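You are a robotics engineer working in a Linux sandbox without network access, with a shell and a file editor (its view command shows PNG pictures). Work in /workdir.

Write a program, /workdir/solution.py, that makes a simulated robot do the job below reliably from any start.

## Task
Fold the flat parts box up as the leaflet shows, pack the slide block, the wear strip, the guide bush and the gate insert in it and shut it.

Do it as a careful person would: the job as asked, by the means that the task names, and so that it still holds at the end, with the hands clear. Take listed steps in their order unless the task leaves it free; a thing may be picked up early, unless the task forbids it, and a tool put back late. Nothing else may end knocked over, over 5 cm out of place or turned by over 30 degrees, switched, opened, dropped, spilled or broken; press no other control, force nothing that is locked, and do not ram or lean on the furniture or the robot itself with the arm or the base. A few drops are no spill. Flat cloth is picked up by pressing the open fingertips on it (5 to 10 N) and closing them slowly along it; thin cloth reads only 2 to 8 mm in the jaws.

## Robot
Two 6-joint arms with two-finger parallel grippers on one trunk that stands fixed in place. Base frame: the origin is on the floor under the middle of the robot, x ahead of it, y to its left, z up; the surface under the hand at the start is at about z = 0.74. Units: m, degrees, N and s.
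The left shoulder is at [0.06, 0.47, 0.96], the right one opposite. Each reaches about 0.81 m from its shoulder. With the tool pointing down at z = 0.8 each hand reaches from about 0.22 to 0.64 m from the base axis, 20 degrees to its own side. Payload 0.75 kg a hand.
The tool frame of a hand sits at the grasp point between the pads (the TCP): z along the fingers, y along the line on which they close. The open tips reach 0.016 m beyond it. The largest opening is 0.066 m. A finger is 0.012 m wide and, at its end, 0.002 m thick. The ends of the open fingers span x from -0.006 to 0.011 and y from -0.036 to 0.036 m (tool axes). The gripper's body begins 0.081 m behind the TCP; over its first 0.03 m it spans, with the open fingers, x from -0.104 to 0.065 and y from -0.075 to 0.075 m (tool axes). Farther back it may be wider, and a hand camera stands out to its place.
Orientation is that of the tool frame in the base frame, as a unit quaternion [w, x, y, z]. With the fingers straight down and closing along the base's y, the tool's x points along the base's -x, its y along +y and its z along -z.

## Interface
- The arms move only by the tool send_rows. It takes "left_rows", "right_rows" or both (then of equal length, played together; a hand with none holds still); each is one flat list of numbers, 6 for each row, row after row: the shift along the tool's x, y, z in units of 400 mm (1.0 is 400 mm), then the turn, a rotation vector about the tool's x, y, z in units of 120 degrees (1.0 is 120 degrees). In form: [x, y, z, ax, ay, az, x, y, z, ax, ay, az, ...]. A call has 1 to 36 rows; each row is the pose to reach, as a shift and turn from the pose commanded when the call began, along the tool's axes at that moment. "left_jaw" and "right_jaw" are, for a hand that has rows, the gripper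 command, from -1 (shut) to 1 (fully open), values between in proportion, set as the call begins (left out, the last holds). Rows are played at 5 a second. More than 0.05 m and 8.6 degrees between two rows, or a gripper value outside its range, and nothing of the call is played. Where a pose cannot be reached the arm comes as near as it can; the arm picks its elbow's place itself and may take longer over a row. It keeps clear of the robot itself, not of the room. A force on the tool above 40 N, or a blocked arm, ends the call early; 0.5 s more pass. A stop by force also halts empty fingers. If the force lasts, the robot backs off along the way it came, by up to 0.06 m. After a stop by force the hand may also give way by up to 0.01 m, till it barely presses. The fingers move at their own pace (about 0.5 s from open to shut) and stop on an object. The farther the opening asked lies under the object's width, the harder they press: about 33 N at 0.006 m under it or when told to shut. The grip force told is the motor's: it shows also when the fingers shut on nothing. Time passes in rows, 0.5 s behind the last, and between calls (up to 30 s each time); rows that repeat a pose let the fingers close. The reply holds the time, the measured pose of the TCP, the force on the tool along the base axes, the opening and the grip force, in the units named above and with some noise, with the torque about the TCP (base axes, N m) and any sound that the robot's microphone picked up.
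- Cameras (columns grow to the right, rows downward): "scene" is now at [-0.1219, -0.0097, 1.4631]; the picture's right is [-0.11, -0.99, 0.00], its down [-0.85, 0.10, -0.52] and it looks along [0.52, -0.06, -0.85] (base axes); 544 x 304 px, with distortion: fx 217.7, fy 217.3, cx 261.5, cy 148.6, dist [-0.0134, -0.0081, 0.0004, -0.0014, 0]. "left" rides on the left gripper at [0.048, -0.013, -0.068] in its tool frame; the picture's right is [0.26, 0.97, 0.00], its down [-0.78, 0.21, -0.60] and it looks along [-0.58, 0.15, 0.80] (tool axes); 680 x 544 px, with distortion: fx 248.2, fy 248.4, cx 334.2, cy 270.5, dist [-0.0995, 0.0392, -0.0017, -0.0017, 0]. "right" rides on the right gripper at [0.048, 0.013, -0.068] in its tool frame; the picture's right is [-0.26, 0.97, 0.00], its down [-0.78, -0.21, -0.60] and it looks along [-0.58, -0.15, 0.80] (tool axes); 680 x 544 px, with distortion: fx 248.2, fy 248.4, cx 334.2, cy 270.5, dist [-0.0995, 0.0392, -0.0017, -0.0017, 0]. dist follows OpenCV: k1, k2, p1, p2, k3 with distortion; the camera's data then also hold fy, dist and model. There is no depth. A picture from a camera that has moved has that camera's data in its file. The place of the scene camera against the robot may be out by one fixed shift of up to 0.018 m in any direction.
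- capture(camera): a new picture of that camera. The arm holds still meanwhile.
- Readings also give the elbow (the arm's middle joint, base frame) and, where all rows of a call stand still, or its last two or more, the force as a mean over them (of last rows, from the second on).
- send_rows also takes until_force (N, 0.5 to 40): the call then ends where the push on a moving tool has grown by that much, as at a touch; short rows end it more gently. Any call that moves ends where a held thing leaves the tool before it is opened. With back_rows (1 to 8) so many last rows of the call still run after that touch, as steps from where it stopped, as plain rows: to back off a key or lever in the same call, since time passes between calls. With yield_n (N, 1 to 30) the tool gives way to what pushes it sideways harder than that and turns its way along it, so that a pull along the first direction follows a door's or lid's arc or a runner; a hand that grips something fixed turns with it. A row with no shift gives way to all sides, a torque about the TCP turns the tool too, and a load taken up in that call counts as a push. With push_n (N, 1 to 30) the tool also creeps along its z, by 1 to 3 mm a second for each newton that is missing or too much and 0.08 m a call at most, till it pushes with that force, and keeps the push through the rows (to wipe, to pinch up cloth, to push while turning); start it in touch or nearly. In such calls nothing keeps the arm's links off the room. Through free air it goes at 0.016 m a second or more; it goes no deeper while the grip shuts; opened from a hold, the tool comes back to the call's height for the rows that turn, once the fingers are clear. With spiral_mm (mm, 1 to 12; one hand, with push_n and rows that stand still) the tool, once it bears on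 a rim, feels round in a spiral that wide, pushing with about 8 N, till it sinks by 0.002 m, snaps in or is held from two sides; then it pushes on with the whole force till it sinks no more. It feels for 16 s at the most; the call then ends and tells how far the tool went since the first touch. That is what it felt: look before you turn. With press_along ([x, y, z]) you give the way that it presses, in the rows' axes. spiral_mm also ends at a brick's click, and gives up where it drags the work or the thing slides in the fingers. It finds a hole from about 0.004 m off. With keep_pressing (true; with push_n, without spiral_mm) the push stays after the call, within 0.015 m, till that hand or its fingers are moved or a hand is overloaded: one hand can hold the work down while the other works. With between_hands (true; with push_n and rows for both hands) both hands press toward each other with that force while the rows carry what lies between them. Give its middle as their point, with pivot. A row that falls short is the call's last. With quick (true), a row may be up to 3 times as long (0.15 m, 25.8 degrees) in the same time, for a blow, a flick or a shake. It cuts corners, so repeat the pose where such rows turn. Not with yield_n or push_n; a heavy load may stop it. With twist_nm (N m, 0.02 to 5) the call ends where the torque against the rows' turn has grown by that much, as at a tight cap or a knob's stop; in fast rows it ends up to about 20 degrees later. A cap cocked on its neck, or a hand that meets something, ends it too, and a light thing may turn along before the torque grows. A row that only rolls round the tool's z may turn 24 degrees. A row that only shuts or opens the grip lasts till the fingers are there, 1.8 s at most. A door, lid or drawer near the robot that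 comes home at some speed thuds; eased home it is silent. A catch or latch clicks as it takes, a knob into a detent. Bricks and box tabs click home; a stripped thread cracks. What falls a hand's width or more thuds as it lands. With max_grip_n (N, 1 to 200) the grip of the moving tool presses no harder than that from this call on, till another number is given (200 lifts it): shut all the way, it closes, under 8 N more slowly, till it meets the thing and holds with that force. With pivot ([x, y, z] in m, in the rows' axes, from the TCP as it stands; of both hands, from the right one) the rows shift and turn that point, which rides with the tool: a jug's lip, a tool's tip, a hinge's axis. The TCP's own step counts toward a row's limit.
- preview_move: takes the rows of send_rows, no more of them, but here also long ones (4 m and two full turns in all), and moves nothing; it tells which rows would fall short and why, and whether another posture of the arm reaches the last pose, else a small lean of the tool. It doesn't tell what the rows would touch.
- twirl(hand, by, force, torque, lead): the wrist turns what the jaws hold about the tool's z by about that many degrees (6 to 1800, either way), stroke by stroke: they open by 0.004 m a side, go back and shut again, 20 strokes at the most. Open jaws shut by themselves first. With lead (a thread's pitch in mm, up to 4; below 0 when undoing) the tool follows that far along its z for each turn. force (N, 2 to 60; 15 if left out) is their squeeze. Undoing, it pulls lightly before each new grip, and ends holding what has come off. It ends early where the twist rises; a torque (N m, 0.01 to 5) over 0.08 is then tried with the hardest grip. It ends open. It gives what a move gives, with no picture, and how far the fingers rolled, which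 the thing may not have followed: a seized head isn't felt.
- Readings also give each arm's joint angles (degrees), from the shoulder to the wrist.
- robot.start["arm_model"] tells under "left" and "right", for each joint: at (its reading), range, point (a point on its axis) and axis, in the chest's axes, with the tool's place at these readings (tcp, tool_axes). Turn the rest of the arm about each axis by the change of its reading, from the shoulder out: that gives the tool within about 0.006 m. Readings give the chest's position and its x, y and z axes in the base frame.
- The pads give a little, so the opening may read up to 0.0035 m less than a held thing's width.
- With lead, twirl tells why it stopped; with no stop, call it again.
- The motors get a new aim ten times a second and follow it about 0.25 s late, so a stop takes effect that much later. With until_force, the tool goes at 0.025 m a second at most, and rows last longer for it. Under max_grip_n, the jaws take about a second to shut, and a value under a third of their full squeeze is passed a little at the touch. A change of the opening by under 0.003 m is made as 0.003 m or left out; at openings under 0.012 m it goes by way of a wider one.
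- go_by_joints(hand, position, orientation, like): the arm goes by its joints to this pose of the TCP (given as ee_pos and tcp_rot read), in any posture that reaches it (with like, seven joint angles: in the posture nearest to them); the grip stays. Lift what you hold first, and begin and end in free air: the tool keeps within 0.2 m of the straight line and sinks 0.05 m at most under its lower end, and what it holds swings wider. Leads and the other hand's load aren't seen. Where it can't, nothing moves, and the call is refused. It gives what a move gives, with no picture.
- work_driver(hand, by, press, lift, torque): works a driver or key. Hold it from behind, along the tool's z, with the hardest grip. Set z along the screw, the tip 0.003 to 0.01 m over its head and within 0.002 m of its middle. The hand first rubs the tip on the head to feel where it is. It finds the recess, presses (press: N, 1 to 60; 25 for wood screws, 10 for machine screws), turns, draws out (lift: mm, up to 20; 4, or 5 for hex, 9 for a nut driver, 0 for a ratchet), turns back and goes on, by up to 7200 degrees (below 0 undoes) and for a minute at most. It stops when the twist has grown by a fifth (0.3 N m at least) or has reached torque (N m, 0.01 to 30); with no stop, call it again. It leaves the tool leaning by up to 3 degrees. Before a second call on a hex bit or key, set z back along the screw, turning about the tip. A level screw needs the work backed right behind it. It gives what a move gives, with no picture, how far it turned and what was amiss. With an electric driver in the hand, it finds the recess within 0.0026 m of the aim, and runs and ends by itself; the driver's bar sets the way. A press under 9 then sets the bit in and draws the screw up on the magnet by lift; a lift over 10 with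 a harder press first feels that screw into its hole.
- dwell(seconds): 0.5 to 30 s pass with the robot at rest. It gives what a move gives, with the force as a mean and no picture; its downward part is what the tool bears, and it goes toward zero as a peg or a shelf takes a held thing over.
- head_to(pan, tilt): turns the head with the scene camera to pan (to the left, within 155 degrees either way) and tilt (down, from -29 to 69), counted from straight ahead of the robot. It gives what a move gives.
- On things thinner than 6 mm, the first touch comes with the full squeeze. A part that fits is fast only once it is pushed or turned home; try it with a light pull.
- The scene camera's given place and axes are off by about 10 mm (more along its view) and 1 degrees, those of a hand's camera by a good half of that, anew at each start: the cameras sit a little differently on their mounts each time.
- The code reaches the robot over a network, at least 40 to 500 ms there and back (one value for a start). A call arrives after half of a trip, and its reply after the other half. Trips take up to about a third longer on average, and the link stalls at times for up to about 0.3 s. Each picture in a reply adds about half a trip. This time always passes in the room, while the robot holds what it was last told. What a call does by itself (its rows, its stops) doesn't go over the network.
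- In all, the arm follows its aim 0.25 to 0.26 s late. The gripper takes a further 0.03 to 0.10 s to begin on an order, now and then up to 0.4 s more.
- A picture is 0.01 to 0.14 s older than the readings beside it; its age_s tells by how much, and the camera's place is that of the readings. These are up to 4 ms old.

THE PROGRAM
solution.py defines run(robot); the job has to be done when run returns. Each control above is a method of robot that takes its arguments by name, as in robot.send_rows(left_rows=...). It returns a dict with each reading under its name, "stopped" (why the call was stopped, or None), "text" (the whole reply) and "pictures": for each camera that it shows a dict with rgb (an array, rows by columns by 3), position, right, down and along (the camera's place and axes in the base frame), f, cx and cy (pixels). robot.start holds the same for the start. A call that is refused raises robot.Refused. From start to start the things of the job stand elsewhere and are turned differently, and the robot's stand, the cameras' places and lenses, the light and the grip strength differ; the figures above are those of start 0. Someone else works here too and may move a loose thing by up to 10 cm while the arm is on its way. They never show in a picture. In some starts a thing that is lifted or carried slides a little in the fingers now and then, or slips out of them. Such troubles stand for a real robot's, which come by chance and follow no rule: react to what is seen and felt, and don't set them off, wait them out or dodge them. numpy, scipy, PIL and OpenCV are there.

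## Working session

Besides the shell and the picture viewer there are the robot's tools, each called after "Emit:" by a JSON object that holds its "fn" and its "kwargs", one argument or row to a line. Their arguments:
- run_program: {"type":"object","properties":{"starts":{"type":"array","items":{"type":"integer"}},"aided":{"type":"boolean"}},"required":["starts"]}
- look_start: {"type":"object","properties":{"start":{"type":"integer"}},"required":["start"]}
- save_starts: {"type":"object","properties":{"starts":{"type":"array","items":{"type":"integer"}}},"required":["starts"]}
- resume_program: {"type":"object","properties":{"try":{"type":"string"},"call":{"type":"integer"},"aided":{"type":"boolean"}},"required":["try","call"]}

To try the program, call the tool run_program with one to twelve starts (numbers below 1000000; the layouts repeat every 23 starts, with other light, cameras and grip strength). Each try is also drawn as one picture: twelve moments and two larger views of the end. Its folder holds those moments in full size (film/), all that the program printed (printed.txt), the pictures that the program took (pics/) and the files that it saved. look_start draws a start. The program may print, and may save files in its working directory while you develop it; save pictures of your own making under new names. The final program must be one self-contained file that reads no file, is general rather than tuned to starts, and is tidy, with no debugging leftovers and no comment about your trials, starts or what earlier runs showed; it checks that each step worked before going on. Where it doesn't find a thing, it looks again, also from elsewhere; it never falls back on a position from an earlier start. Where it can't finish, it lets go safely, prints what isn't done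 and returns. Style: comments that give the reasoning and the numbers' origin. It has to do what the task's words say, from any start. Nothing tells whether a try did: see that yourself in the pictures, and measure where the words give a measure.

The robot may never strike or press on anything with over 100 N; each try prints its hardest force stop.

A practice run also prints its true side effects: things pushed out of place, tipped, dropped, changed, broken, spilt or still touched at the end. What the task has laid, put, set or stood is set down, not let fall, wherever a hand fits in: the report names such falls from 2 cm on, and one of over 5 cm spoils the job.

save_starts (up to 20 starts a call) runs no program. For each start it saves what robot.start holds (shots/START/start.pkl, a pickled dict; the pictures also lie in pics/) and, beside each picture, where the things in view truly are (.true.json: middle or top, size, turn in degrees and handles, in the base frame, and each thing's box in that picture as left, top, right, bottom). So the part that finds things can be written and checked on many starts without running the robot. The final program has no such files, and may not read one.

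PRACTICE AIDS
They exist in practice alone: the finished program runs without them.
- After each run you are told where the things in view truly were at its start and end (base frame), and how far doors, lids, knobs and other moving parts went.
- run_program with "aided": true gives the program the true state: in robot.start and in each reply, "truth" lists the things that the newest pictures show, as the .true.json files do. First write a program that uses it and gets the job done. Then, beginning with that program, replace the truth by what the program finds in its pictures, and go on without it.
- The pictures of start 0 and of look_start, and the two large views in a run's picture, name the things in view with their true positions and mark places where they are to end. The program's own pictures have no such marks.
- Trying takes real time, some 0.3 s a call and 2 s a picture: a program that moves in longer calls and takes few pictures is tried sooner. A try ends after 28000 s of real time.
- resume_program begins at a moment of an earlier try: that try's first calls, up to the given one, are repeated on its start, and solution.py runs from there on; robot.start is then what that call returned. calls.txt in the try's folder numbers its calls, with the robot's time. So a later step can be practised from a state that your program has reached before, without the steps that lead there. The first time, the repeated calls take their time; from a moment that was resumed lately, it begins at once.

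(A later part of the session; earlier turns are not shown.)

```bash
cd /workdir; wc -l src/* dev/*; ls runs | tail -5
```

```text
   82 src/a_head.py
  122 src/b_box.py
  108 src/c_view.py
  228 src/d_arm.py
  162 src/e_see.py
   73 src/f_survey.py
   65 src/g_follow.py
  109 src/h_fold.py
   41 dev/armfit.py
   39 dev/base0.py
    5 dev/build.sh
   60 dev/dbg.py
   28 dev/fit0.py
   45 dev/kin.py
    2 dev/last.sh
   15 dev/load.py
   15 dev/mont.py
   14 dev/ortho.py
   14 dev/util0.py
 1227 total
020_start0
021_start0
022_start0
023_start0
024_start0
```

```bash
cd /workdir; cat src/a_head.py src/b_box.py src/c_view.py
```

```text
import numpy as np
import cv2
from scipy.ndimage import map_coordinates
from scipy.spatial.transform import Rotation

MM = 0.001
DEG = np.pi / 180
X, Y, Z = np.eye(3)
TABLE = 0.74


class GiveUp(Exception):
    """A step cannot be finished; the text says which."""


# ---------------------------------------------------------------- rigid motions
def unit(v):
    v = np.asarray(v, float)
    return v / np.linalg.norm(v)


def turn(rotvec):
    """Rotation matrix of a rotation vector (Rodrigues)."""
    x, y, z = rotvec
    a = (x * x + y * y + z * z) ** 0.5
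    if a < 1e-12:
        return np.eye(3)
    K = np.array([[0, -z, y], [z, 0, -x], [-y, x, 0]]) / a
    return np.eye(3) + np.sin(a) * K + (1 - np.cos(a)) * K @ K


def rotvec_of(R):
    return Rotation.from_matrix(R).as_rotvec()


def pose(R=None, p=(0, 0, 0)):
    T = np.eye(4)
    T[:3, :3] = np.eye(3) if R is None else R
    T[:3, 3] = p
    return T


def inverse(T):
    return pose(T[:3, :3].T, -T[:3, :3].T @ T[:3, 3])


def carry(T, points):
    return np.asarray(points, float) @ T[:3, :3].T + T[:3, 3]


def nudge(v):
    """Pose of a small shift v[:3] and turn v[3:]."""
    return pose(turn(v[3:]), v[:3])


def about(point, rotvec):
    """Turn about an axis through a point."""
    R = turn(rotvec)
    return pose(R, point - R @ point)


def axes(z, y):
    """Tool axes with the fingers along z, closing as nearly along y as that allows."""
    z = unit(z)
    y = unit(y - z * np.dot(y, z))
    return np.column_stack([np.cross(y, z), y, z])


def wrap(angle):
    return (angle + np.pi) % (2 * np.pi) - np.pi


def least_squares(residuals, x, steps=4, h=1e-5):
    """Gauss-Newton; returns the solution and its covariance."""
    x = np.array(x, float)
    for _ in range(steps):
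        r = residuals(x)
        J = np.column_stack([(residuals(x + h * e) - r) / h for e in np.eye(len(x))])
        covariance = np.linalg.inv(J.T @ J)
        x -= covariance @ J.T @ r
    return x, covariance


# ---------------------------------------------------------------- the box
# Box axes: origin on the table under the floor's middle, X to the box's right, Y toward the
# lid. The die-cut outline (mm) was measured on rectified pictures of the flat blank.
CARD = 2.8 * MM


def both_sides(points):
    """Whole outline from its right half."""
    return points + [(-x, y) for x, y in points[::-1]]


# name: parent, direction away from the crease, the crease's distance along it, convex pieces
PANELS = {
    "floor": (None, None, 0, [both_sides([(91.4, -71.4), (91.4, 71.4)])]),
    "front": ("floor", -Y, 71.4, [both_sides([(91.8, -120.4), (91.8, -71.4)])]),
    "top": ("front", -Y, 120.4, [both_sides([(87.7, -127.4), (87.7, -120.4)])]),
    "inner": ("top", -Y, 127.4, [both_sides([(84.6, -172.5), (87.7, -127.4)])] + [
        [(s * 34, -175.4), (s * 66, -175.4), (s * 68, -172.5), (s * 32, -172.5)] for s in (1, -1)]),
    "back": ("floor", Y, 71.4, [both_sides([(91.4, 71.4), (91.4, 120.4)])]),
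    "lid": ("back", Y, 120.4, [both_sides([(87, 120.4), (87, 253.2)])]),
    "flap": ("lid", Y, 253.2, [both_sides([(81, 253.2), (71, 294)])]),
}
SIDES = {"right": 1, "left": -1}
for _name, _s in SIDES.items():
    for _panel, _parent, _out, _crease, _outline in (
        ("side", "floor", _s * X, 91.4, [(91.4, -68.1), (140.7, -68.1), (140.7, 68.1), (91.4, 68.1)]),
        ("front ear", _name + " side", -Y, 68,
         [(94.5, -127.2), (128.6, -127.2), (138.8, -107), (138.8, -68), (94.5, -68)]),
        ("back ear", _name + " side", Y, 68,
         [(94.5, 68), (138.8, 68), (138.8, 104.4), (128.8, 124), (94.5, 124)]),
        ("wing", "lid", _s * X, 87,
         [(87, 126), (96, 128.4), (106.4, 136.6), (117.3, 151.3), (127.8, 171), (127.8, 230.3), (87, 246.7)]),
    ):
        PANELS[f"{_name} {_panel}"] = (_parent, _out, _crease, [[(_s * x, y) for x, y in _outline]])
CREASES = list(PANELS)[1:]
SLOTS = [[(s * 31.8, -66.8), (s * 68.3, -66.8), (s * 68.3, -62.3), (s * 31.8, -62.3)] for s in (1, -1)]


def crease_line(name):
    """A point on a crease and its axis in the flat blank; a positive turn folds inward."""
    _, out, distance, _ = PANELS[name]
    return out * distance * MM + Z * CARD / 2, np.cross(out, Z)


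class Box:
    """Where the box stands and how far each crease is folded (radians)."""

    def __init__(self, x, y, yaw, folds=None):
        self.x, self.y, self.yaw = x, y, yaw
        self.folds = dict.fromkeys(CREASES, 0.0)
        self.folds.update(folds or {})

    def changed(self, folds=None, shift=(0, 0, 0)):
        return Box(self.x + shift[0], self.y + shift[1], self.yaw + shift[2], {**self.folds, **(folds or {})})

    @property
    def frame(self):
        return pose(turn(Z * self.yaw), (self.x, self.y, TABLE))

    def panel_poses(self):
        """For each panel, the motion that takes flat-blank coordinates to the base frame."""
        poses = {"floor": self.frame}
        for name in CREASES:
            point, axis = crease_line(name)
            poses[name] = poses[PANELS[name][0]] @ about(point, axis * self.folds[name])
        return poses


def anticlockwise(outline):
    P = np.array(outline, float) * MM
    Q = np.roll(P, -1, 0)
    return P if np.sum(P[:, 0] * Q[:, 1] - P[:, 1] * Q[:, 0]) > 0 else P[::-1]


def prism(outline):
    """Planes n.p <= d of a convex piece of card; the first is its white face, the second its brown one."""
    P = anticlockwise(outline)
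    E = np.roll(P, -1, 0) - P
    N = np.column_stack([E[:, 1], -E[:, 0], 0 * E[:, 0]]) / np.linalg.norm(E, axis=1)[:, None]
    return np.vstack([Z, -Z, N]), np.r_[CARD, 0, np.sum(N[:, :2] * P, 1)]


def rim_points(outlines, spacing=4 * MM):
    """Points on both rims of the cut edges, with the edge's direction."""
    points, directions = [], []
    for outline in outlines:
        P = anticlockwise(outline)
        for a, b in zip(P, np.roll(P, -1, 0)):
            n = max(1, int(np.linalg.norm(b - a) / spacing))
            for z in (CARD, 0):
                points += [np.r_[a + (b - a) * (k + 0.5) / n, z] for k in range(n)]
                directions += [np.r_[unit(b - a), 0]] * n
    return np.array(points), np.array(directions)


PRISMS = [(name, *prism(piece)) for name in PANELS for piece in PANELS[name][3]]
RIMS = {name: rim_points(PANELS[name][3] + (SLOTS if name == "floor" else [])) for name in PANELS}
NOTHING, WHITE, BROWN, CUT = range(4)


def cast_rays(poses, origin, rays):
    """What each ray from the origin meets first on the box, and how far away."""
    kind = np.full(len(rays), NOTHING)
    depth = np.full(len(rays), np.inf)
    for name, normals, offsets in PRISMS:
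        T = poses[name]
        o, d = T[:3, :3].T @ (origin - T[:3, 3]), rays @ T[:3, :3]
        rate = d @ normals.T
        rate[np.abs(rate) < 1e-9] = 1e-9
        t = (offsets - normals @ o) / rate
        entries = np.where(rate < 0, t, -np.inf)
        entry, leave = entries.max(1), np.where(rate > 0, t, np.inf).min(1)
        hit = (entry < leave) & (entry > 0) & (entry < depth)
        face = np.minimum(entries.argmax(1), 2) + 1
        if name == "floor":
            at = (o + d * np.where(hit, entry, 0)[:, None]) / MM
            (x0, y0), _, (x1, y1), _ = SLOTS[0]
            face[(np.abs(at[:, 0]) > x0) & (np.abs(at[:, 0]) < x1) & (at[:, 1] > y0) & (at[:, 1] < y1)] = CUT
        kind[hit], depth[hit] = face[hit], entry[hit]
    return kind, depth


# ---------------------------------------------------------------- pictures
class View:
    """One picture with its lens and its camera's pose (x right, y down, z along)."""

    def __init__(self, picture):
        self.rgb = np.asarray(picture["rgb"])
        self.focal = np.array([picture["f"], picture.get("fy", picture["f"])])
        self.centre = np.array([picture["cx"], picture["cy"]])
        self.dist = np.array(picture.get("dist", np.zeros(5)), float)
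        R = np.column_stack([picture["right"], picture["down"], picture["along"]])
        self.camera = pose(Rotation.from_matrix(R).as_matrix(), picture["position"])
        smooth = cv2.GaussianBlur(self.rgb.astype(np.float32), (0, 0), 0.7)
        # The card's white face is twice as bright in blue as the wood, its own brown back or its
        # cut edge, whatever the colour cast; so the blue channel carries its outline.
        self.blue = smooth[..., 2]
        self.log_blue = {width: cv2.GaussianBlur(np.log(self.blue + 10), (0, 0), width / 2) for width in (2, 4)}
        # The robot is black: wide dark patches hide the scene and their borders are no card edges.
        brightness = smooth.max(2)
        dark = (brightness < 0.36 * np.percentile(brightness, 92)).astype(np.uint8)
        dark = cv2.morphologyEx(dark, cv2.MORPH_OPEN, np.ones((9, 9), np.uint8))
        self.hidden = cv2.dilate(dark, np.ones((7, 7), np.uint8)) > 0

    def distort(self, xy):
        k1, k2, p1, p2, k3 = self.dist
        x, y = xy[..., 0], xy[..., 1]
        r2 = x * x + y * y
        gain = 1 + r2 * (k1 + r2 * (k2 + r2 * k3))
        return np.stack([x * gain + 2 * p1 * x * y + p2 * (r2 + 2 * x * x),
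                         y * gain + 2 * p2 * x * y + p1 * (r2 + 2 * y * y)], -1)

    def project(self, points, camera=None):
        """Pixels of base-frame points; points behind the camera land far outside the picture."""
        camera = self.camera if camera is None else camera
        c = (np.asarray(points, float) - camera[:3, 3]) @ camera[:3, :3]
        xy = np.clip(c[..., :2] / np.maximum(c[..., 2:], 1e-4), -4, 4)
        return np.where(c[..., 2:] > 1e-4, self.distort(xy) * self.focal + self.centre, -1e4)

    def rays(self, pixels, camera=None):
        camera = self.camera if camera is None else camera
        aim = (np.asarray(pixels, float) - self.centre) / self.focal
        xy = aim.copy()
        for _ in range(25):
            xy += 0.6 * (aim - self.distort(xy))
        d = np.concatenate([xy, np.ones_like(xy[..., :1])], -1)
        return d / np.linalg.norm(d, axis=-1, keepdims=True) @ camera[:3, :3].T

    def shows(self, pixels, border=3):
        """Which pixels lie in the picture and are not covered by the robot."""
        h, w = self.hidden.shape
        u, v = pixels[..., 0], pixels[..., 1]
        inside = (u >= border) & (v >= border) & (u < w - 1 - border) & (v < h - 1 - border)
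        return inside & ~self.hidden[np.clip(v + 0.5, 0, h - 1).astype(int), np.clip(u + 0.5, 0, w - 1).astype(int)]

    def sample(self, image, pixels):
        return map_coordinates(image, [pixels[..., 1], pixels[..., 0]], order=1, mode="nearest")


class Outline:
    """The borders of the white face that a view should show for a supposed box."""

    def __init__(self, view, box, camera=None, panels=PANELS):
        self.view = view
        camera = view.camera if camera is None else camera
        poses = box.panel_poses()
        self.panel = np.concatenate([[list(PANELS).index(name)] * len(RIMS[name][0]) for name in panels])
        self.local = np.vstack([RIMS[name][0] for name in panels])
        self.points = points = np.vstack([carry(poses[name], RIMS[name][0]) for name in panels])
        along = np.vstack([RIMS[name][1] @ poses[name][:3, :3].T for name in panels])
        self.pixels = view.project(points, camera)
        tangent = view.project(points + along * 0.2 * MM, camera) - self.pixels
        self.normals = tangent[:, ::-1] * [1, -1] / (np.linalg.norm(tangent, axis=1)[:, None] + 1e-9)
        self.range = np.linalg.norm(points - camera[:3, 3], axis=1)
        self.keep(view.shows(self.pixels))
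        beside = np.vstack([self.pixels - 0.4 * self.normals, self.pixels + 0.4 * self.normals])
        kind, depth = cast_rays(poses, camera[:3, 3], view.rays(beside, camera))
        kind, depth = kind.reshape(2, -1), depth.reshape(2, -1)
        self.normals[kind[1] == WHITE] *= -1
        self.keep(((kind[0] == WHITE) != (kind[1] == WHITE)) & (depth.min(0) > self.range - 3 * MM))

    def keep(self, chosen):
        for field in ("panel", "local", "points", "pixels", "normals", "range"):
            setattr(self, field, getattr(self, field)[chosen])

    def predicted(self, poses, camera):
        T = np.array([poses[name] for name in PANELS])[self.panel]
        return self.view.project(np.einsum("nij,nj->ni", T[:, :3, :3], self.local) + T[:, :3, 3], camera)

    def snap(self, reach):
        """Move each point along its normal to the best bright-to-dark step within reach pixels."""
        steps = np.arange(-reach - 1.5, reach + 1.6, 0.5)
        lines = self.pixels[:, None] + steps[:, None] * self.normals[:, None]
        aside = (self.normals[:, ::-1] * [1, -1])[:, None]
        level = sum(self.view.sample(self.view.blue, lines + k * aside) for k in (-1, 0, 1)) / 3
        drop = level[:, :-4] - level[:, 4:]
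        contrast = drop / (level[:, :-4] + 10)
        merit = drop * np.exp(-0.5 * (steps[2:-2] / (reach + 1)) ** 2) * self.view.shows(lines[:, 2:-2], 1)
        peak = (drop[:, 1:-1] >= drop[:, :-2]) & (drop[:, 1:-1] >= drop[:, 2:])
        best = np.where(peak, merit[:, 1:-1], -1).argmax(1) + 1
        rows = np.arange(len(best))
        a, b, c = (drop[rows, best + k] for k in (-1, 0, 1))
        self.offset = steps[best + 2] + 0.25 * np.clip((a - c) / np.minimum(a - 2 * b + c, -1e-6), -1, 1)
        self.found = (contrast[rows, best] > 0.09) & (merit[rows, best] > 0) & peak[rows, best - 1]
        self.targets = self.pixels + self.offset[:, None] * self.normals

    def misfit(self, poses, camera):
        return np.sum((self.predicted(poses, camera) - self.targets) * self.normals, 1) * self.found
```

```bash
cd /workdir; cat src/d_arm.py src/g_follow.py src/h_fold.py
```

```text
# ---------------------------------------------------------------- the arms
# Link sizes and joint ranges follow from robot.start["arm_model"].
UPPER_ARM, ELBOW_SET, FOREARM, HAND = 0.3059, 11.31 * DEG, 0.300, 0.1997
RANGES = np.radians([[-175, 175], [-104, 70], [2, 178], [-175, 175], [-105, 126], [-175, 175]])
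# Friction leaves each joint this far short of its aim, and gravity pulls it this far beyond it
# for each metre that the hand stands out from it (aim against reading, over free moves).
DEAD_BAND = np.radians([0.1, 0.75, 0.35, 0.17, 0.25, 0.17])
SAG = np.radians([0, 2.5, 1.7, 1.0, 1.0, 0])
# The servos' stiffness (N m a radian), from the readings while pressing on the table.
STIFFNESS = np.array([43, 265, 227, 10.4, 37, 10.4])
OPEN = 66 * MM
# Middle of a fingertip's end in tool axes, the jaws shut; the end is 10 mm wide.
TIP = np.array([3.2, 0, 16]) * MM


def finger(side, opening=OPEN):
    """End of the inner face of the finger on the tool's +y (1) or -y (-1) side."""
    return TIP + Y * side * opening / 2


def placed(point, R, at=TIP):
    """Tool pose with axes R that brings the tool point `at` to a point."""
    return pose(R, point - R @ at)


class Push:
    """A tool pose in which the tool point `at` also presses with a force (N, base axes)."""

    def __init__(self, T, force=(0, 0, 0), at=TIP):
        self.T, self.force, self.at = T, np.asarray(force, float), at


def between(A, B, share):
    return pose(A[:3, :3] @ turn(share * rotvec_of(A[:3, :3].T @ B[:3, :3])), A[:3, 3] + share * (B[:3, 3] - A[:3, 3]))


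def apart(A, B):
    return np.linalg.norm(A[:3, 3] - B[:3, 3]), np.linalg.norm(rotvec_of(A[:3, :3].T @ B[:3, :3]))


def line(A, B, step=10 * MM):
    """Poses from just after A to B, a step (or 0.6 degrees for each of its mm) apart."""
    shift, angle = apart(A, B)
    n = int(max(shift / step, angle / min(7 * DEG, step * 10)) + 0.999) or 1
    return [between(A, B, k / n) for k in range(1, n + 1)]


class Arm:
    """One arm: its kinematics, what calibration found, and what it was last told."""

    def __init__(self, name):
        self.name = name
        self.side = 1 if name == "left" else -1
        self.shoulder = np.array([0.06, 0.47 * self.side, 0.96])
        g = self.side
        view = np.column_stack([[0.256 * g, 0.9667, 0], [-0.7757, 0.2055 * g, -0.5968], [-0.577, 0.1526 * g, 0.8024]])
        self.mount = pose(Rotation.from_matrix(view).as_matrix(), [0.0475, -0.0127 * g, -0.0673])
        self.zero_errors = np.zeros(6)   # true joint angles less their readings
        self.mount_error = np.zeros(6)
        self.lead = np.zeros(6)          # how far the aim is set ahead, against friction
        self.trim = np.zeros(6)
        self.told = self.goal = self.aim = self.aim_joints = self.joints = self.read_pose = self.force = self.width = None

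    def forward(self, q):
        g = -self.side
        R = turn(Z * g * q[0])
        elbow = self.shoulder + R @ turn(Y * (q[1] + ELBOW_SET)) @ Z * UPPER_ARM
        R = R @ turn(Y * (q[1] + q[2]))
        wrist = elbow + R[:, 2] * FOREARM
        R = R @ turn(Z * g * q[3]) @ turn(Y * q[4]) @ turn(Z * g * q[5])
        return pose(R, wrist + R[:, 2] * HAND)

    def jacobian(self, q, at):
        """Shift of a tool point (rows 0 to 2) and turn of the tool (3 to 5) for each joint."""
        T = self.forward(q)
        moved = [self.forward(q + 1e-4 * e) for e in np.eye(6)]
        return np.column_stack([np.r_[carry(M, at) - carry(T, at), rotvec_of(M[:3, :3] @ T[:3, :3].T)] for M in moved]) / 1e-4

    def solve(self, T):
        """True joint angles for a tool pose, elbow up and wrist bent down; None if out of reach."""
        g = -self.side
        w = T[:3, 3] - T[:3, 2] * HAND - self.shoulder
        d = np.linalg.norm(w)
        if not 0.1 < d < UPPER_ARM + FOREARM - 0.2 * MM:
            return None
        heading, pitch = np.arctan2(w[1], w[0]), np.arctan2(np.hypot(w[0], w[1]), w[2])
        q2 = pitch - np.arccos((UPPER_ARM ** 2 + d * d - FOREARM ** 2) / (2 * UPPER_ARM * d)) - ELBOW_SET
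        q3 = pitch + np.arccos((FOREARM ** 2 + d * d - UPPER_ARM ** 2) / (2 * FOREARM * d)) - q2
        M = (turn(Z * heading) @ turn(Y * (q2 + q3))).T @ T[:3, :3]
        return np.array([g * heading, q2, q3, g * np.arctan2(M[1, 2], M[0, 2]), np.arccos(np.clip(M[2, 2], -1, 1)),
                         g * np.arctan2(M[2, 1], -M[2, 0])])

    def ease(self, T):
        """How far (radians) a pose keeps from the joints' stops and from the stretched elbow and wrist."""
        q = self.solve(T)
        if q is None:
            return -1.0
        q = q - self.zero_errors
        return min((q - RANGES[:, 0]).min(), (RANGES[:, 1] - q).min(), q[2] - 22 * DEG, q[4] - 8 * DEG)

    def read(self, reply):
        w, x, y, z = reply[self.name + "_tcp_rot"]
        self.read_pose = pose(Rotation.from_quat([x, y, z, w]).as_matrix(), reply[self.name + "_ee_pos"])
        self.joints = np.radians(np.delete(reply[self.name + "_joint angles"], 2))
        self.force = np.array(reply.get(self.name + "_mean force", reply[self.name + "_force"]))
        self.width = reply[self.name + "_width"]

    def corrected(self, joints, read_pose, zero_errors):
        return self.forward(joints + zero_errors) @ inverse(self.forward(joints)) @ read_pose

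    @property
    def tool(self):
        """Where the tool truly is."""
        return self.corrected(self.joints, self.read_pose, self.zero_errors)

    @property
    def camera(self):
        return self.tool @ self.mount @ nudge(self.mount_error)

    def order_for(self, goal):
        """The pose to ask for so that the tool, coming from its last aim, truly gets to a pose or Push."""
        self.goal = goal if isinstance(goal, Push) else Push(goal)
        T = self.goal.T
        q = self.solve(T)
        if q is None:
            raise GiveUp(f"the {self.name} hand cannot reach {np.round(T[:3, 3], 3)}")
        if self.aim_joints is not None:
            self.lead = np.clip(self.lead + 4 * (q - self.aim_joints), -DEAD_BAND, DEAD_BAND)
        self.aim, self.aim_joints = T, q
        levers = -self.jacobian(q, -0.09 * Z)[2]
        strain = self.goal.force @ self.jacobian(q, self.goal.at)[:3] / STIFFNESS
        # Pressing down takes the arm's weight off its joints, and with it part of their friction.
        lead = self.lead * np.clip(1 + self.goal.force[2] / 40, 0.5, 1)
        return self.forward(q - self.zero_errors - SAG * levers + strain + lead + self.trim)

    def correct(self, at):
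        """Shift the joints' aims by what the readings still lack; a degree counts as a millimetre."""
        tool = self.tool
        weights = np.r_[[1 / MM] * 3, [1 / DEG] * 3]
        J = self.jacobian(self.aim_joints, at) * weights[:, None]
        miss = np.r_[carry(self.aim, at) - carry(tool, at), rotvec_of(self.aim[:3, :3] @ tool[:3, :3].T)] * weights
        lack = np.linalg.solve(J.T @ J + np.eye(6) / DEG ** 2, J.T @ miss)
        off = np.abs(lack) * np.linalg.norm(J, axis=0) > 0.4
        pulling = self.lead * np.sign(lack) > 0.5 * DEAD_BAND
        self.trim = np.clip(self.trim + lack * (off & pulling), -1.5 * DEG, 1.5 * DEG)
        self.lead = np.where(off & ~pulling, DEAD_BAND * np.sign(lack), self.lead)


class Hands:
    """Sends the moves of both arms and keeps their readings."""

    def __init__(self, robot):
        self.robot = robot
        self.left, self.right = self.arms = Arm("left"), Arm("right")
        self.take(robot.start)
        for arm in self.arms:
            self.restart(arm)

    def take(self, reply):
        self.reply = reply
        for arm in self.arms:
            arm.read(reply)

    def restart(self, arm):
        """After a stop the robot counts rows from where the hand stands."""
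        arm.told, arm.aim, arm.aim_joints = arm.read_pose, arm.tool, arm.joints + arm.zero_errors
        arm.goal, arm.lead, arm.trim = Push(arm.aim), np.zeros(6), np.zeros(6)

    def go(self, arm, T):
        """Travel through free air, by the joints."""
        arm.trim = np.zeros(6)
        order = arm.order_for(T)
        x, y, z, w = Rotation.from_matrix(order[:3, :3]).as_quat()
        self.take(self.robot.go_by_joints(hand=arm.name, position=order[:3, 3].tolist(), orientation=[w, x, y, z],
                                          like=np.insert(np.degrees(arm.aim_joints), 2, 0).tolist()))
        arm.told = order
        if self.reply["stopped"]:
            self.restart(arm)
            raise GiveUp(f"the {arm.name} arm was stopped on its way: {self.reply['stopped']}")

    def play(self, paths, jaws=None, **options):
        """Play tool poses (one list for each arm that moves) at five a second; False if stopped."""
        n = max(len(path) for path in paths.values())
        for first in range(0, n, 36):
            call = dict(options)
            for arm, path in paths.items():
                rows = []
                for k in range(first, min(first + 36, n)):
                    order = arm.order_for(path[min(k, len(path) - 1)])
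                    step = inverse(arm.told) @ order
                    rows += [*(step[:3, 3] / 0.4), *(rotvec_of(step[:3, :3]) / (120 * DEG))]
                arm.told = order
                call[arm.name + "_rows"] = [float(r) for r in rows]
                if jaws and arm in jaws:
                    call[arm.name + "_jaw"] = float(np.clip(2 * jaws[arm] / OPEN - 1, -1, 1))
            self.take(self.robot.send_rows(**call))
            if self.reply["stopped"] or "out of reach" in self.reply["text"]:
                for arm in paths:
                    self.restart(arm)
                return False
        return True

    def move(self, arm, *poses, step=10 * MM, jaw=None, **options):
        """Straight lines through the poses."""
        path = [arm.aim]
        for T in poses:
            path += line(path[-1], T, step)
        return self.play({arm: path[1:]}, None if jaw is None else {arm: jaw}, **options)

    def set_jaws(self, arm, opening, **options):
        self.play({arm: [arm.goal]}, {arm: opening}, **options)

    def lag(self, arm, at=TIP):
        """From where a tool point is to where it was sent."""
        return carry(arm.aim, at) - carry(arm.tool, at)

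    def settle(self, arm, at=TIP, within=1.2 * MM):
        """In free air: work off what friction has left of the last move."""
        for _ in range(4):
            if np.linalg.norm(self.lag(arm, at)) < within:
                break
            arm.correct(at)
            self.play({arm: [arm.aim]})

    def look(self, arm):
        view = View(self.robot.capture(camera=arm.name)["pictures"][arm.name])
        view.camera = arm.camera
        return view
def refine(views, box, free, reaches=(8, 5, 3, 2), panels=PANELS, unsure=()):
    """Fit the box's place and the named creases to the white borders in the views."""
    spread = np.r_[10 * MM, 10 * MM, 4 * DEG, [(8 if n in unsure else 2) * DEG for n in free],
                   np.tile([0.7 * MM] * 3 + [0.25 * DEG] * 3, len(views))]
    x = np.zeros(len(spread))

    def unpack(x):
        folds = {name: box.folds[name] + change for name, change in zip(free, x[3:])}
        return box.changed(folds, x[:3]), [c @ nudge(n) for c, n in zip(cameras, x[3 + len(free):].reshape(-1, 6))]

    def misfits(x):
        moved, nudged = unpack(x)
        poses = moved.panel_poses()
        return np.concatenate([o.misfit(poses, c) for o, c in zip(outlines, nudged)])

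    cameras = [view.camera for view in views]
    for reach in reaches:
        moved, nudged = unpack(x)
        outlines = [Outline(view, moved, camera, panels) for view, camera in zip(views, nudged)]
        for outline in outlines:
            outline.snap(reach)
        for _ in range(2):
            # Neighbouring border points share their errors, so each counts as a 2 px measurement.
            weights = 0.5 / np.hypot(1, misfits(x) * 3 / reach)
            x, covariance = least_squares(lambda x: np.r_[misfits(x) * weights, x / spread], x, 1)
    moved, _ = unpack(x)
    good = np.concatenate([o.found for o in outlines]) & (np.abs(misfits(x)) < 1.2)
    moved.fit = good.mean() if len(good) > 30 else 0.0
    moved.doubt = dict(zip(free, np.sqrt(np.diag(covariance))[3:]))
    moved.outlines = outlines  #DBG
    return moved


def family(name):
    """A panel and all that hangs on it."""
    return [name] + [n for child in CREASES if PANELS[child][0] == name for n in family(child)]


def border_score(view, outline, pixels, width):
    """Sum of the steps in brightness across supposed borders."""
    level = view.log_blue[width]
    step = view.sample(level, pixels - width * outline.normals) - view.sample(level, pixels + width * outline.normals)
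    return np.sum(np.clip(step, -0.4, 0.4) * view.shows(pixels))


def follow(views, box, unsure=None, slack=20 * MM):
    """Find the box again near where it was; `unsure` gives ranges for creases that may have changed much."""
    unsure = unsure or {}
    known = [n for n in PANELS if not any(n in family(name) for name in unsure)]
    outlines = [Outline(view, box, panels=known) for view in views]

    def place_score(shift):
        move = box.changed(shift=shift).frame @ inverse(box.frame)
        return sum(border_score(v, o, v.project(carry(move, o.points)), 4) for v, o in zip(views, outlines))

    shifts = np.arange(-slack, slack + MM, 4 * MM)
    turns = np.arange(-slack, slack + MM, 5 * MM) * 6
    box = box.changed(shift=max(((dx, dy, da) for dx in shifts for dy in shifts for da in turns), key=place_score))
    box = refine(views, box, [], (8, 5, 3), panels=known)
    for name, (least, most) in unsure.items():
        def fold_score(angle):
            outlines = [Outline(view, box.changed({name: angle}), panels=family(name)) for view in views]
            return sum(border_score(v, o, o.pixels, 2) for v, o in zip(views, outlines))
        box = box.changed({name: max(np.arange(least, most + DEG, 2 * DEG), key=fold_score)})
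    return refine(views, box, [n for n in CREASES if n in unsure or abs(box.folds[n]) > 3 * DEG], (4, 3, 2), unsure=unsure)
# ---------------------------------------------------------------- folding with one hand
HOVER = 0.11


def raised(T, height):
    return pose(None, Z * height) @ T


class Fork:
    """One finger pins the card beside a crease while the other works on the panel beyond it.

    The blank weighs too little to stay put against a crease, so something must hold it down."""

    def __init__(self, hands, arm, box, name, along, inset):
        self.hands, self.arm, self.inset = hands, arm, inset
        parent = box.panel_poses()[PANELS[name][0]]
        point, axis = crease_line(name)
        self.out = parent[:3, :3] @ PANELS[name][1]
        self.pin = carry(parent, point + np.abs(axis) * along + Z * CARD / 2) - self.out * inset
        self.flat = -CARD / OPEN   # the tilt with one finger on the card and one on the table
        self.ease, self.side = max((min(arm.ease(self.goal(tilt, OPEN, side=side).T) for tilt in np.radians([0, 20, 44])), side)
                                   for side in (1, -1))

    def goal(self, tilt, opening, press=0, other=0, side=None):
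        """The line of the jaws rises by tilt; the pinning finger presses with `press`, the other with `other`."""
        side = side or self.side
        R = axes(self.out * np.sin(tilt) - Z * np.cos(tilt), side * (self.out * np.cos(tilt) + Z * np.sin(tilt)))
        heel = 2 * MM * (tilt > 0)   # a tilted fingertip stands on the outer edge of its 2 mm end
        at = finger(-side, opening + 2 * heel)
        centre = at + (finger(side, opening) - at) * other / max(press + other, 1)
        return Push(placed(self.pin - self.out * heel, R, at), -Z * (press + other), centre)

    def play(self, goals, opening=None, **options):
        return self.hands.play({self.arm: goals}, None if opening is None else {self.arm: opening}, **options)

    def land(self, press):
        T = self.goal(self.flat, OPEN).T
        self.hands.move(self.arm, raised(T, 50 * MM), step=25 * MM, jaw=OPEN)
        self.hands.move(self.arm, raised(T, 6 * MM), step=15 * MM)
        self.hands.settle(self.arm)
        return self.play([T, self.goal(self.flat, OPEN, press / 2, 2), self.goal(self.flat, OPEN, press, 3)])

    def prise(self, span, squeeze, press, tilt):
        """Squeeze the panel's edge toward the pin and tilt the hand: friction takes the edge along."""
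        if not self.play([self.goal(self.flat, span, press, 3)] * 2, span - 9 * MM, max_grip_n=squeeze):
            return False
        span = self.arm.width
        return self.play([self.goal(t, span, press * (1 - 0.3 * t)) for t in np.linspace(self.flat, tilt, 7)[1:]])

    def lower(self, tilt, press):
        """Let the panel go and put the free finger back on the table."""
        return self.play([self.goal(t, OPEN, press) for t in np.linspace(tilt, self.flat, 7)], OPEN)

    def trace(self, stations, press):
        """Go through (tilt, opening) stations; the jaws take a new opening only with a new call."""
        for (tilt, opening), (next_tilt, next_opening) in zip(stations, stations[1:]):
            # Shutting lifts the pin off the card, opening drives it in: the arm follows the one and leads the other.
            first = [self.goal(tilt, max(opening, next_opening), press)] * 2
            tilts = np.linspace(tilt, next_tilt, 2 + int(abs(next_tilt - tilt) / (7 * DEG)))[1:]
            if not self.play(first + [self.goal(t, next_opening, press) for t in tilts], next_opening, max_grip_n=15):
                return False
        return True

    def leave(self):
        """Open the jaws with the pinning finger kept in place, so that the panel springs back unhindered."""
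        arm = self.arm
        now = carry(arm.aim, finger(-self.side, arm.width))
        T = placed(now + Z * 2 * MM, arm.aim[:3, :3], finger(-self.side))
        self.hands.move(arm, T, step=12 * MM, jaw=OPEN, max_grip_n=200)
        self.hands.move(arm, raised(T, 25 * MM) @ pose(None, -Z * 25 * MM), raised(self.goal(0, OPEN).T, HOVER), step=20 * MM)


def fold_panel(hands, arm, box, name, along, length, wanted):
    """Fold a flat panel till it rests at `wanted` or more; returns the box as then seen."""
    hands.go(arm, raised(Fork(hands, arm, box, name, along, 13 * MM).goal(0, OPEN).T, HOVER))
    for _ in range(8):
        hands.set_jaws(arm, OPEN)
        view = hands.look(arm)
        keep(hands, view, box)  #DBG
        box = follow([view], box, {name: (box.folds[name] - 6 * DEG, 110 * DEG)})
        log(name, 'seen', bstr(box), 'fit %.2f doubt %.1f' % (box.fit, box.doubt[name] / DEG), '| true', tstr(hands.robot.truth))  #DBG
        angle = box.folds[name]
        if angle >= wanted:
            return box
        reach = length * np.cos(angle) + CARD / 2 * np.sin(angle)
        room = OPEN - 3.5 * MM - reach
        if angle < 28 * DEG:
            fork = Fork(hands, arm, box, name, along, min(room, 20 * MM))
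            span = fork.inset + reach
            (fork.land(18) and fork.prise(span, 10, 18, 36 * DEG) and fork.lower(36 * DEG, 10)
             and fork.prise(span - 2 * MM, 6, 13, 42 * DEG))
        elif room < length + 2 * MM:
            fork = Fork(hands, arm, box, name, along, min(room, 24 * MM))
            span = fork.inset + reach
            shut = fork.inset * np.cos(44 * DEG) + CARD
            (fork.land(13) and fork.prise(span, 6, 13, 40 * DEG)
             and fork.trace([(40 * DEG, arm.width)] + [(44 * DEG, w) for w in np.linspace(arm.width, shut, 7)[1:]], 10))
        else:
            fork = Fork(hands, arm, box, name, along, min(room, length + 6 * MM))
            stations = [(fork.flat, OPEN)]
            for a in np.radians([80, 100, 120, 140, 160, 178]):
                tip = 22 * MM * np.array([np.cos(a), np.sin(a)]) + CARD / 2 * np.array([np.sin(a), -np.cos(a) - 1]) + [fork.inset, 0]
                stations.append((np.arctan2(tip[1], tip[0]), np.hypot(*tip)))
            fork.land(12) and fork.trace(stations, 12)
            hands.play({arm: [Push(arm.aim, -Z * 12, finger(fork.side, arm.width))] * 2})
            log('   pressed', snap(hands, arm.name))  #DBG
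        log('   stop', hands.reply['stopped'], arm.force)  #DBG
        fork.leave()
    raise GiveUp(f"the {name} does not stay up")
```

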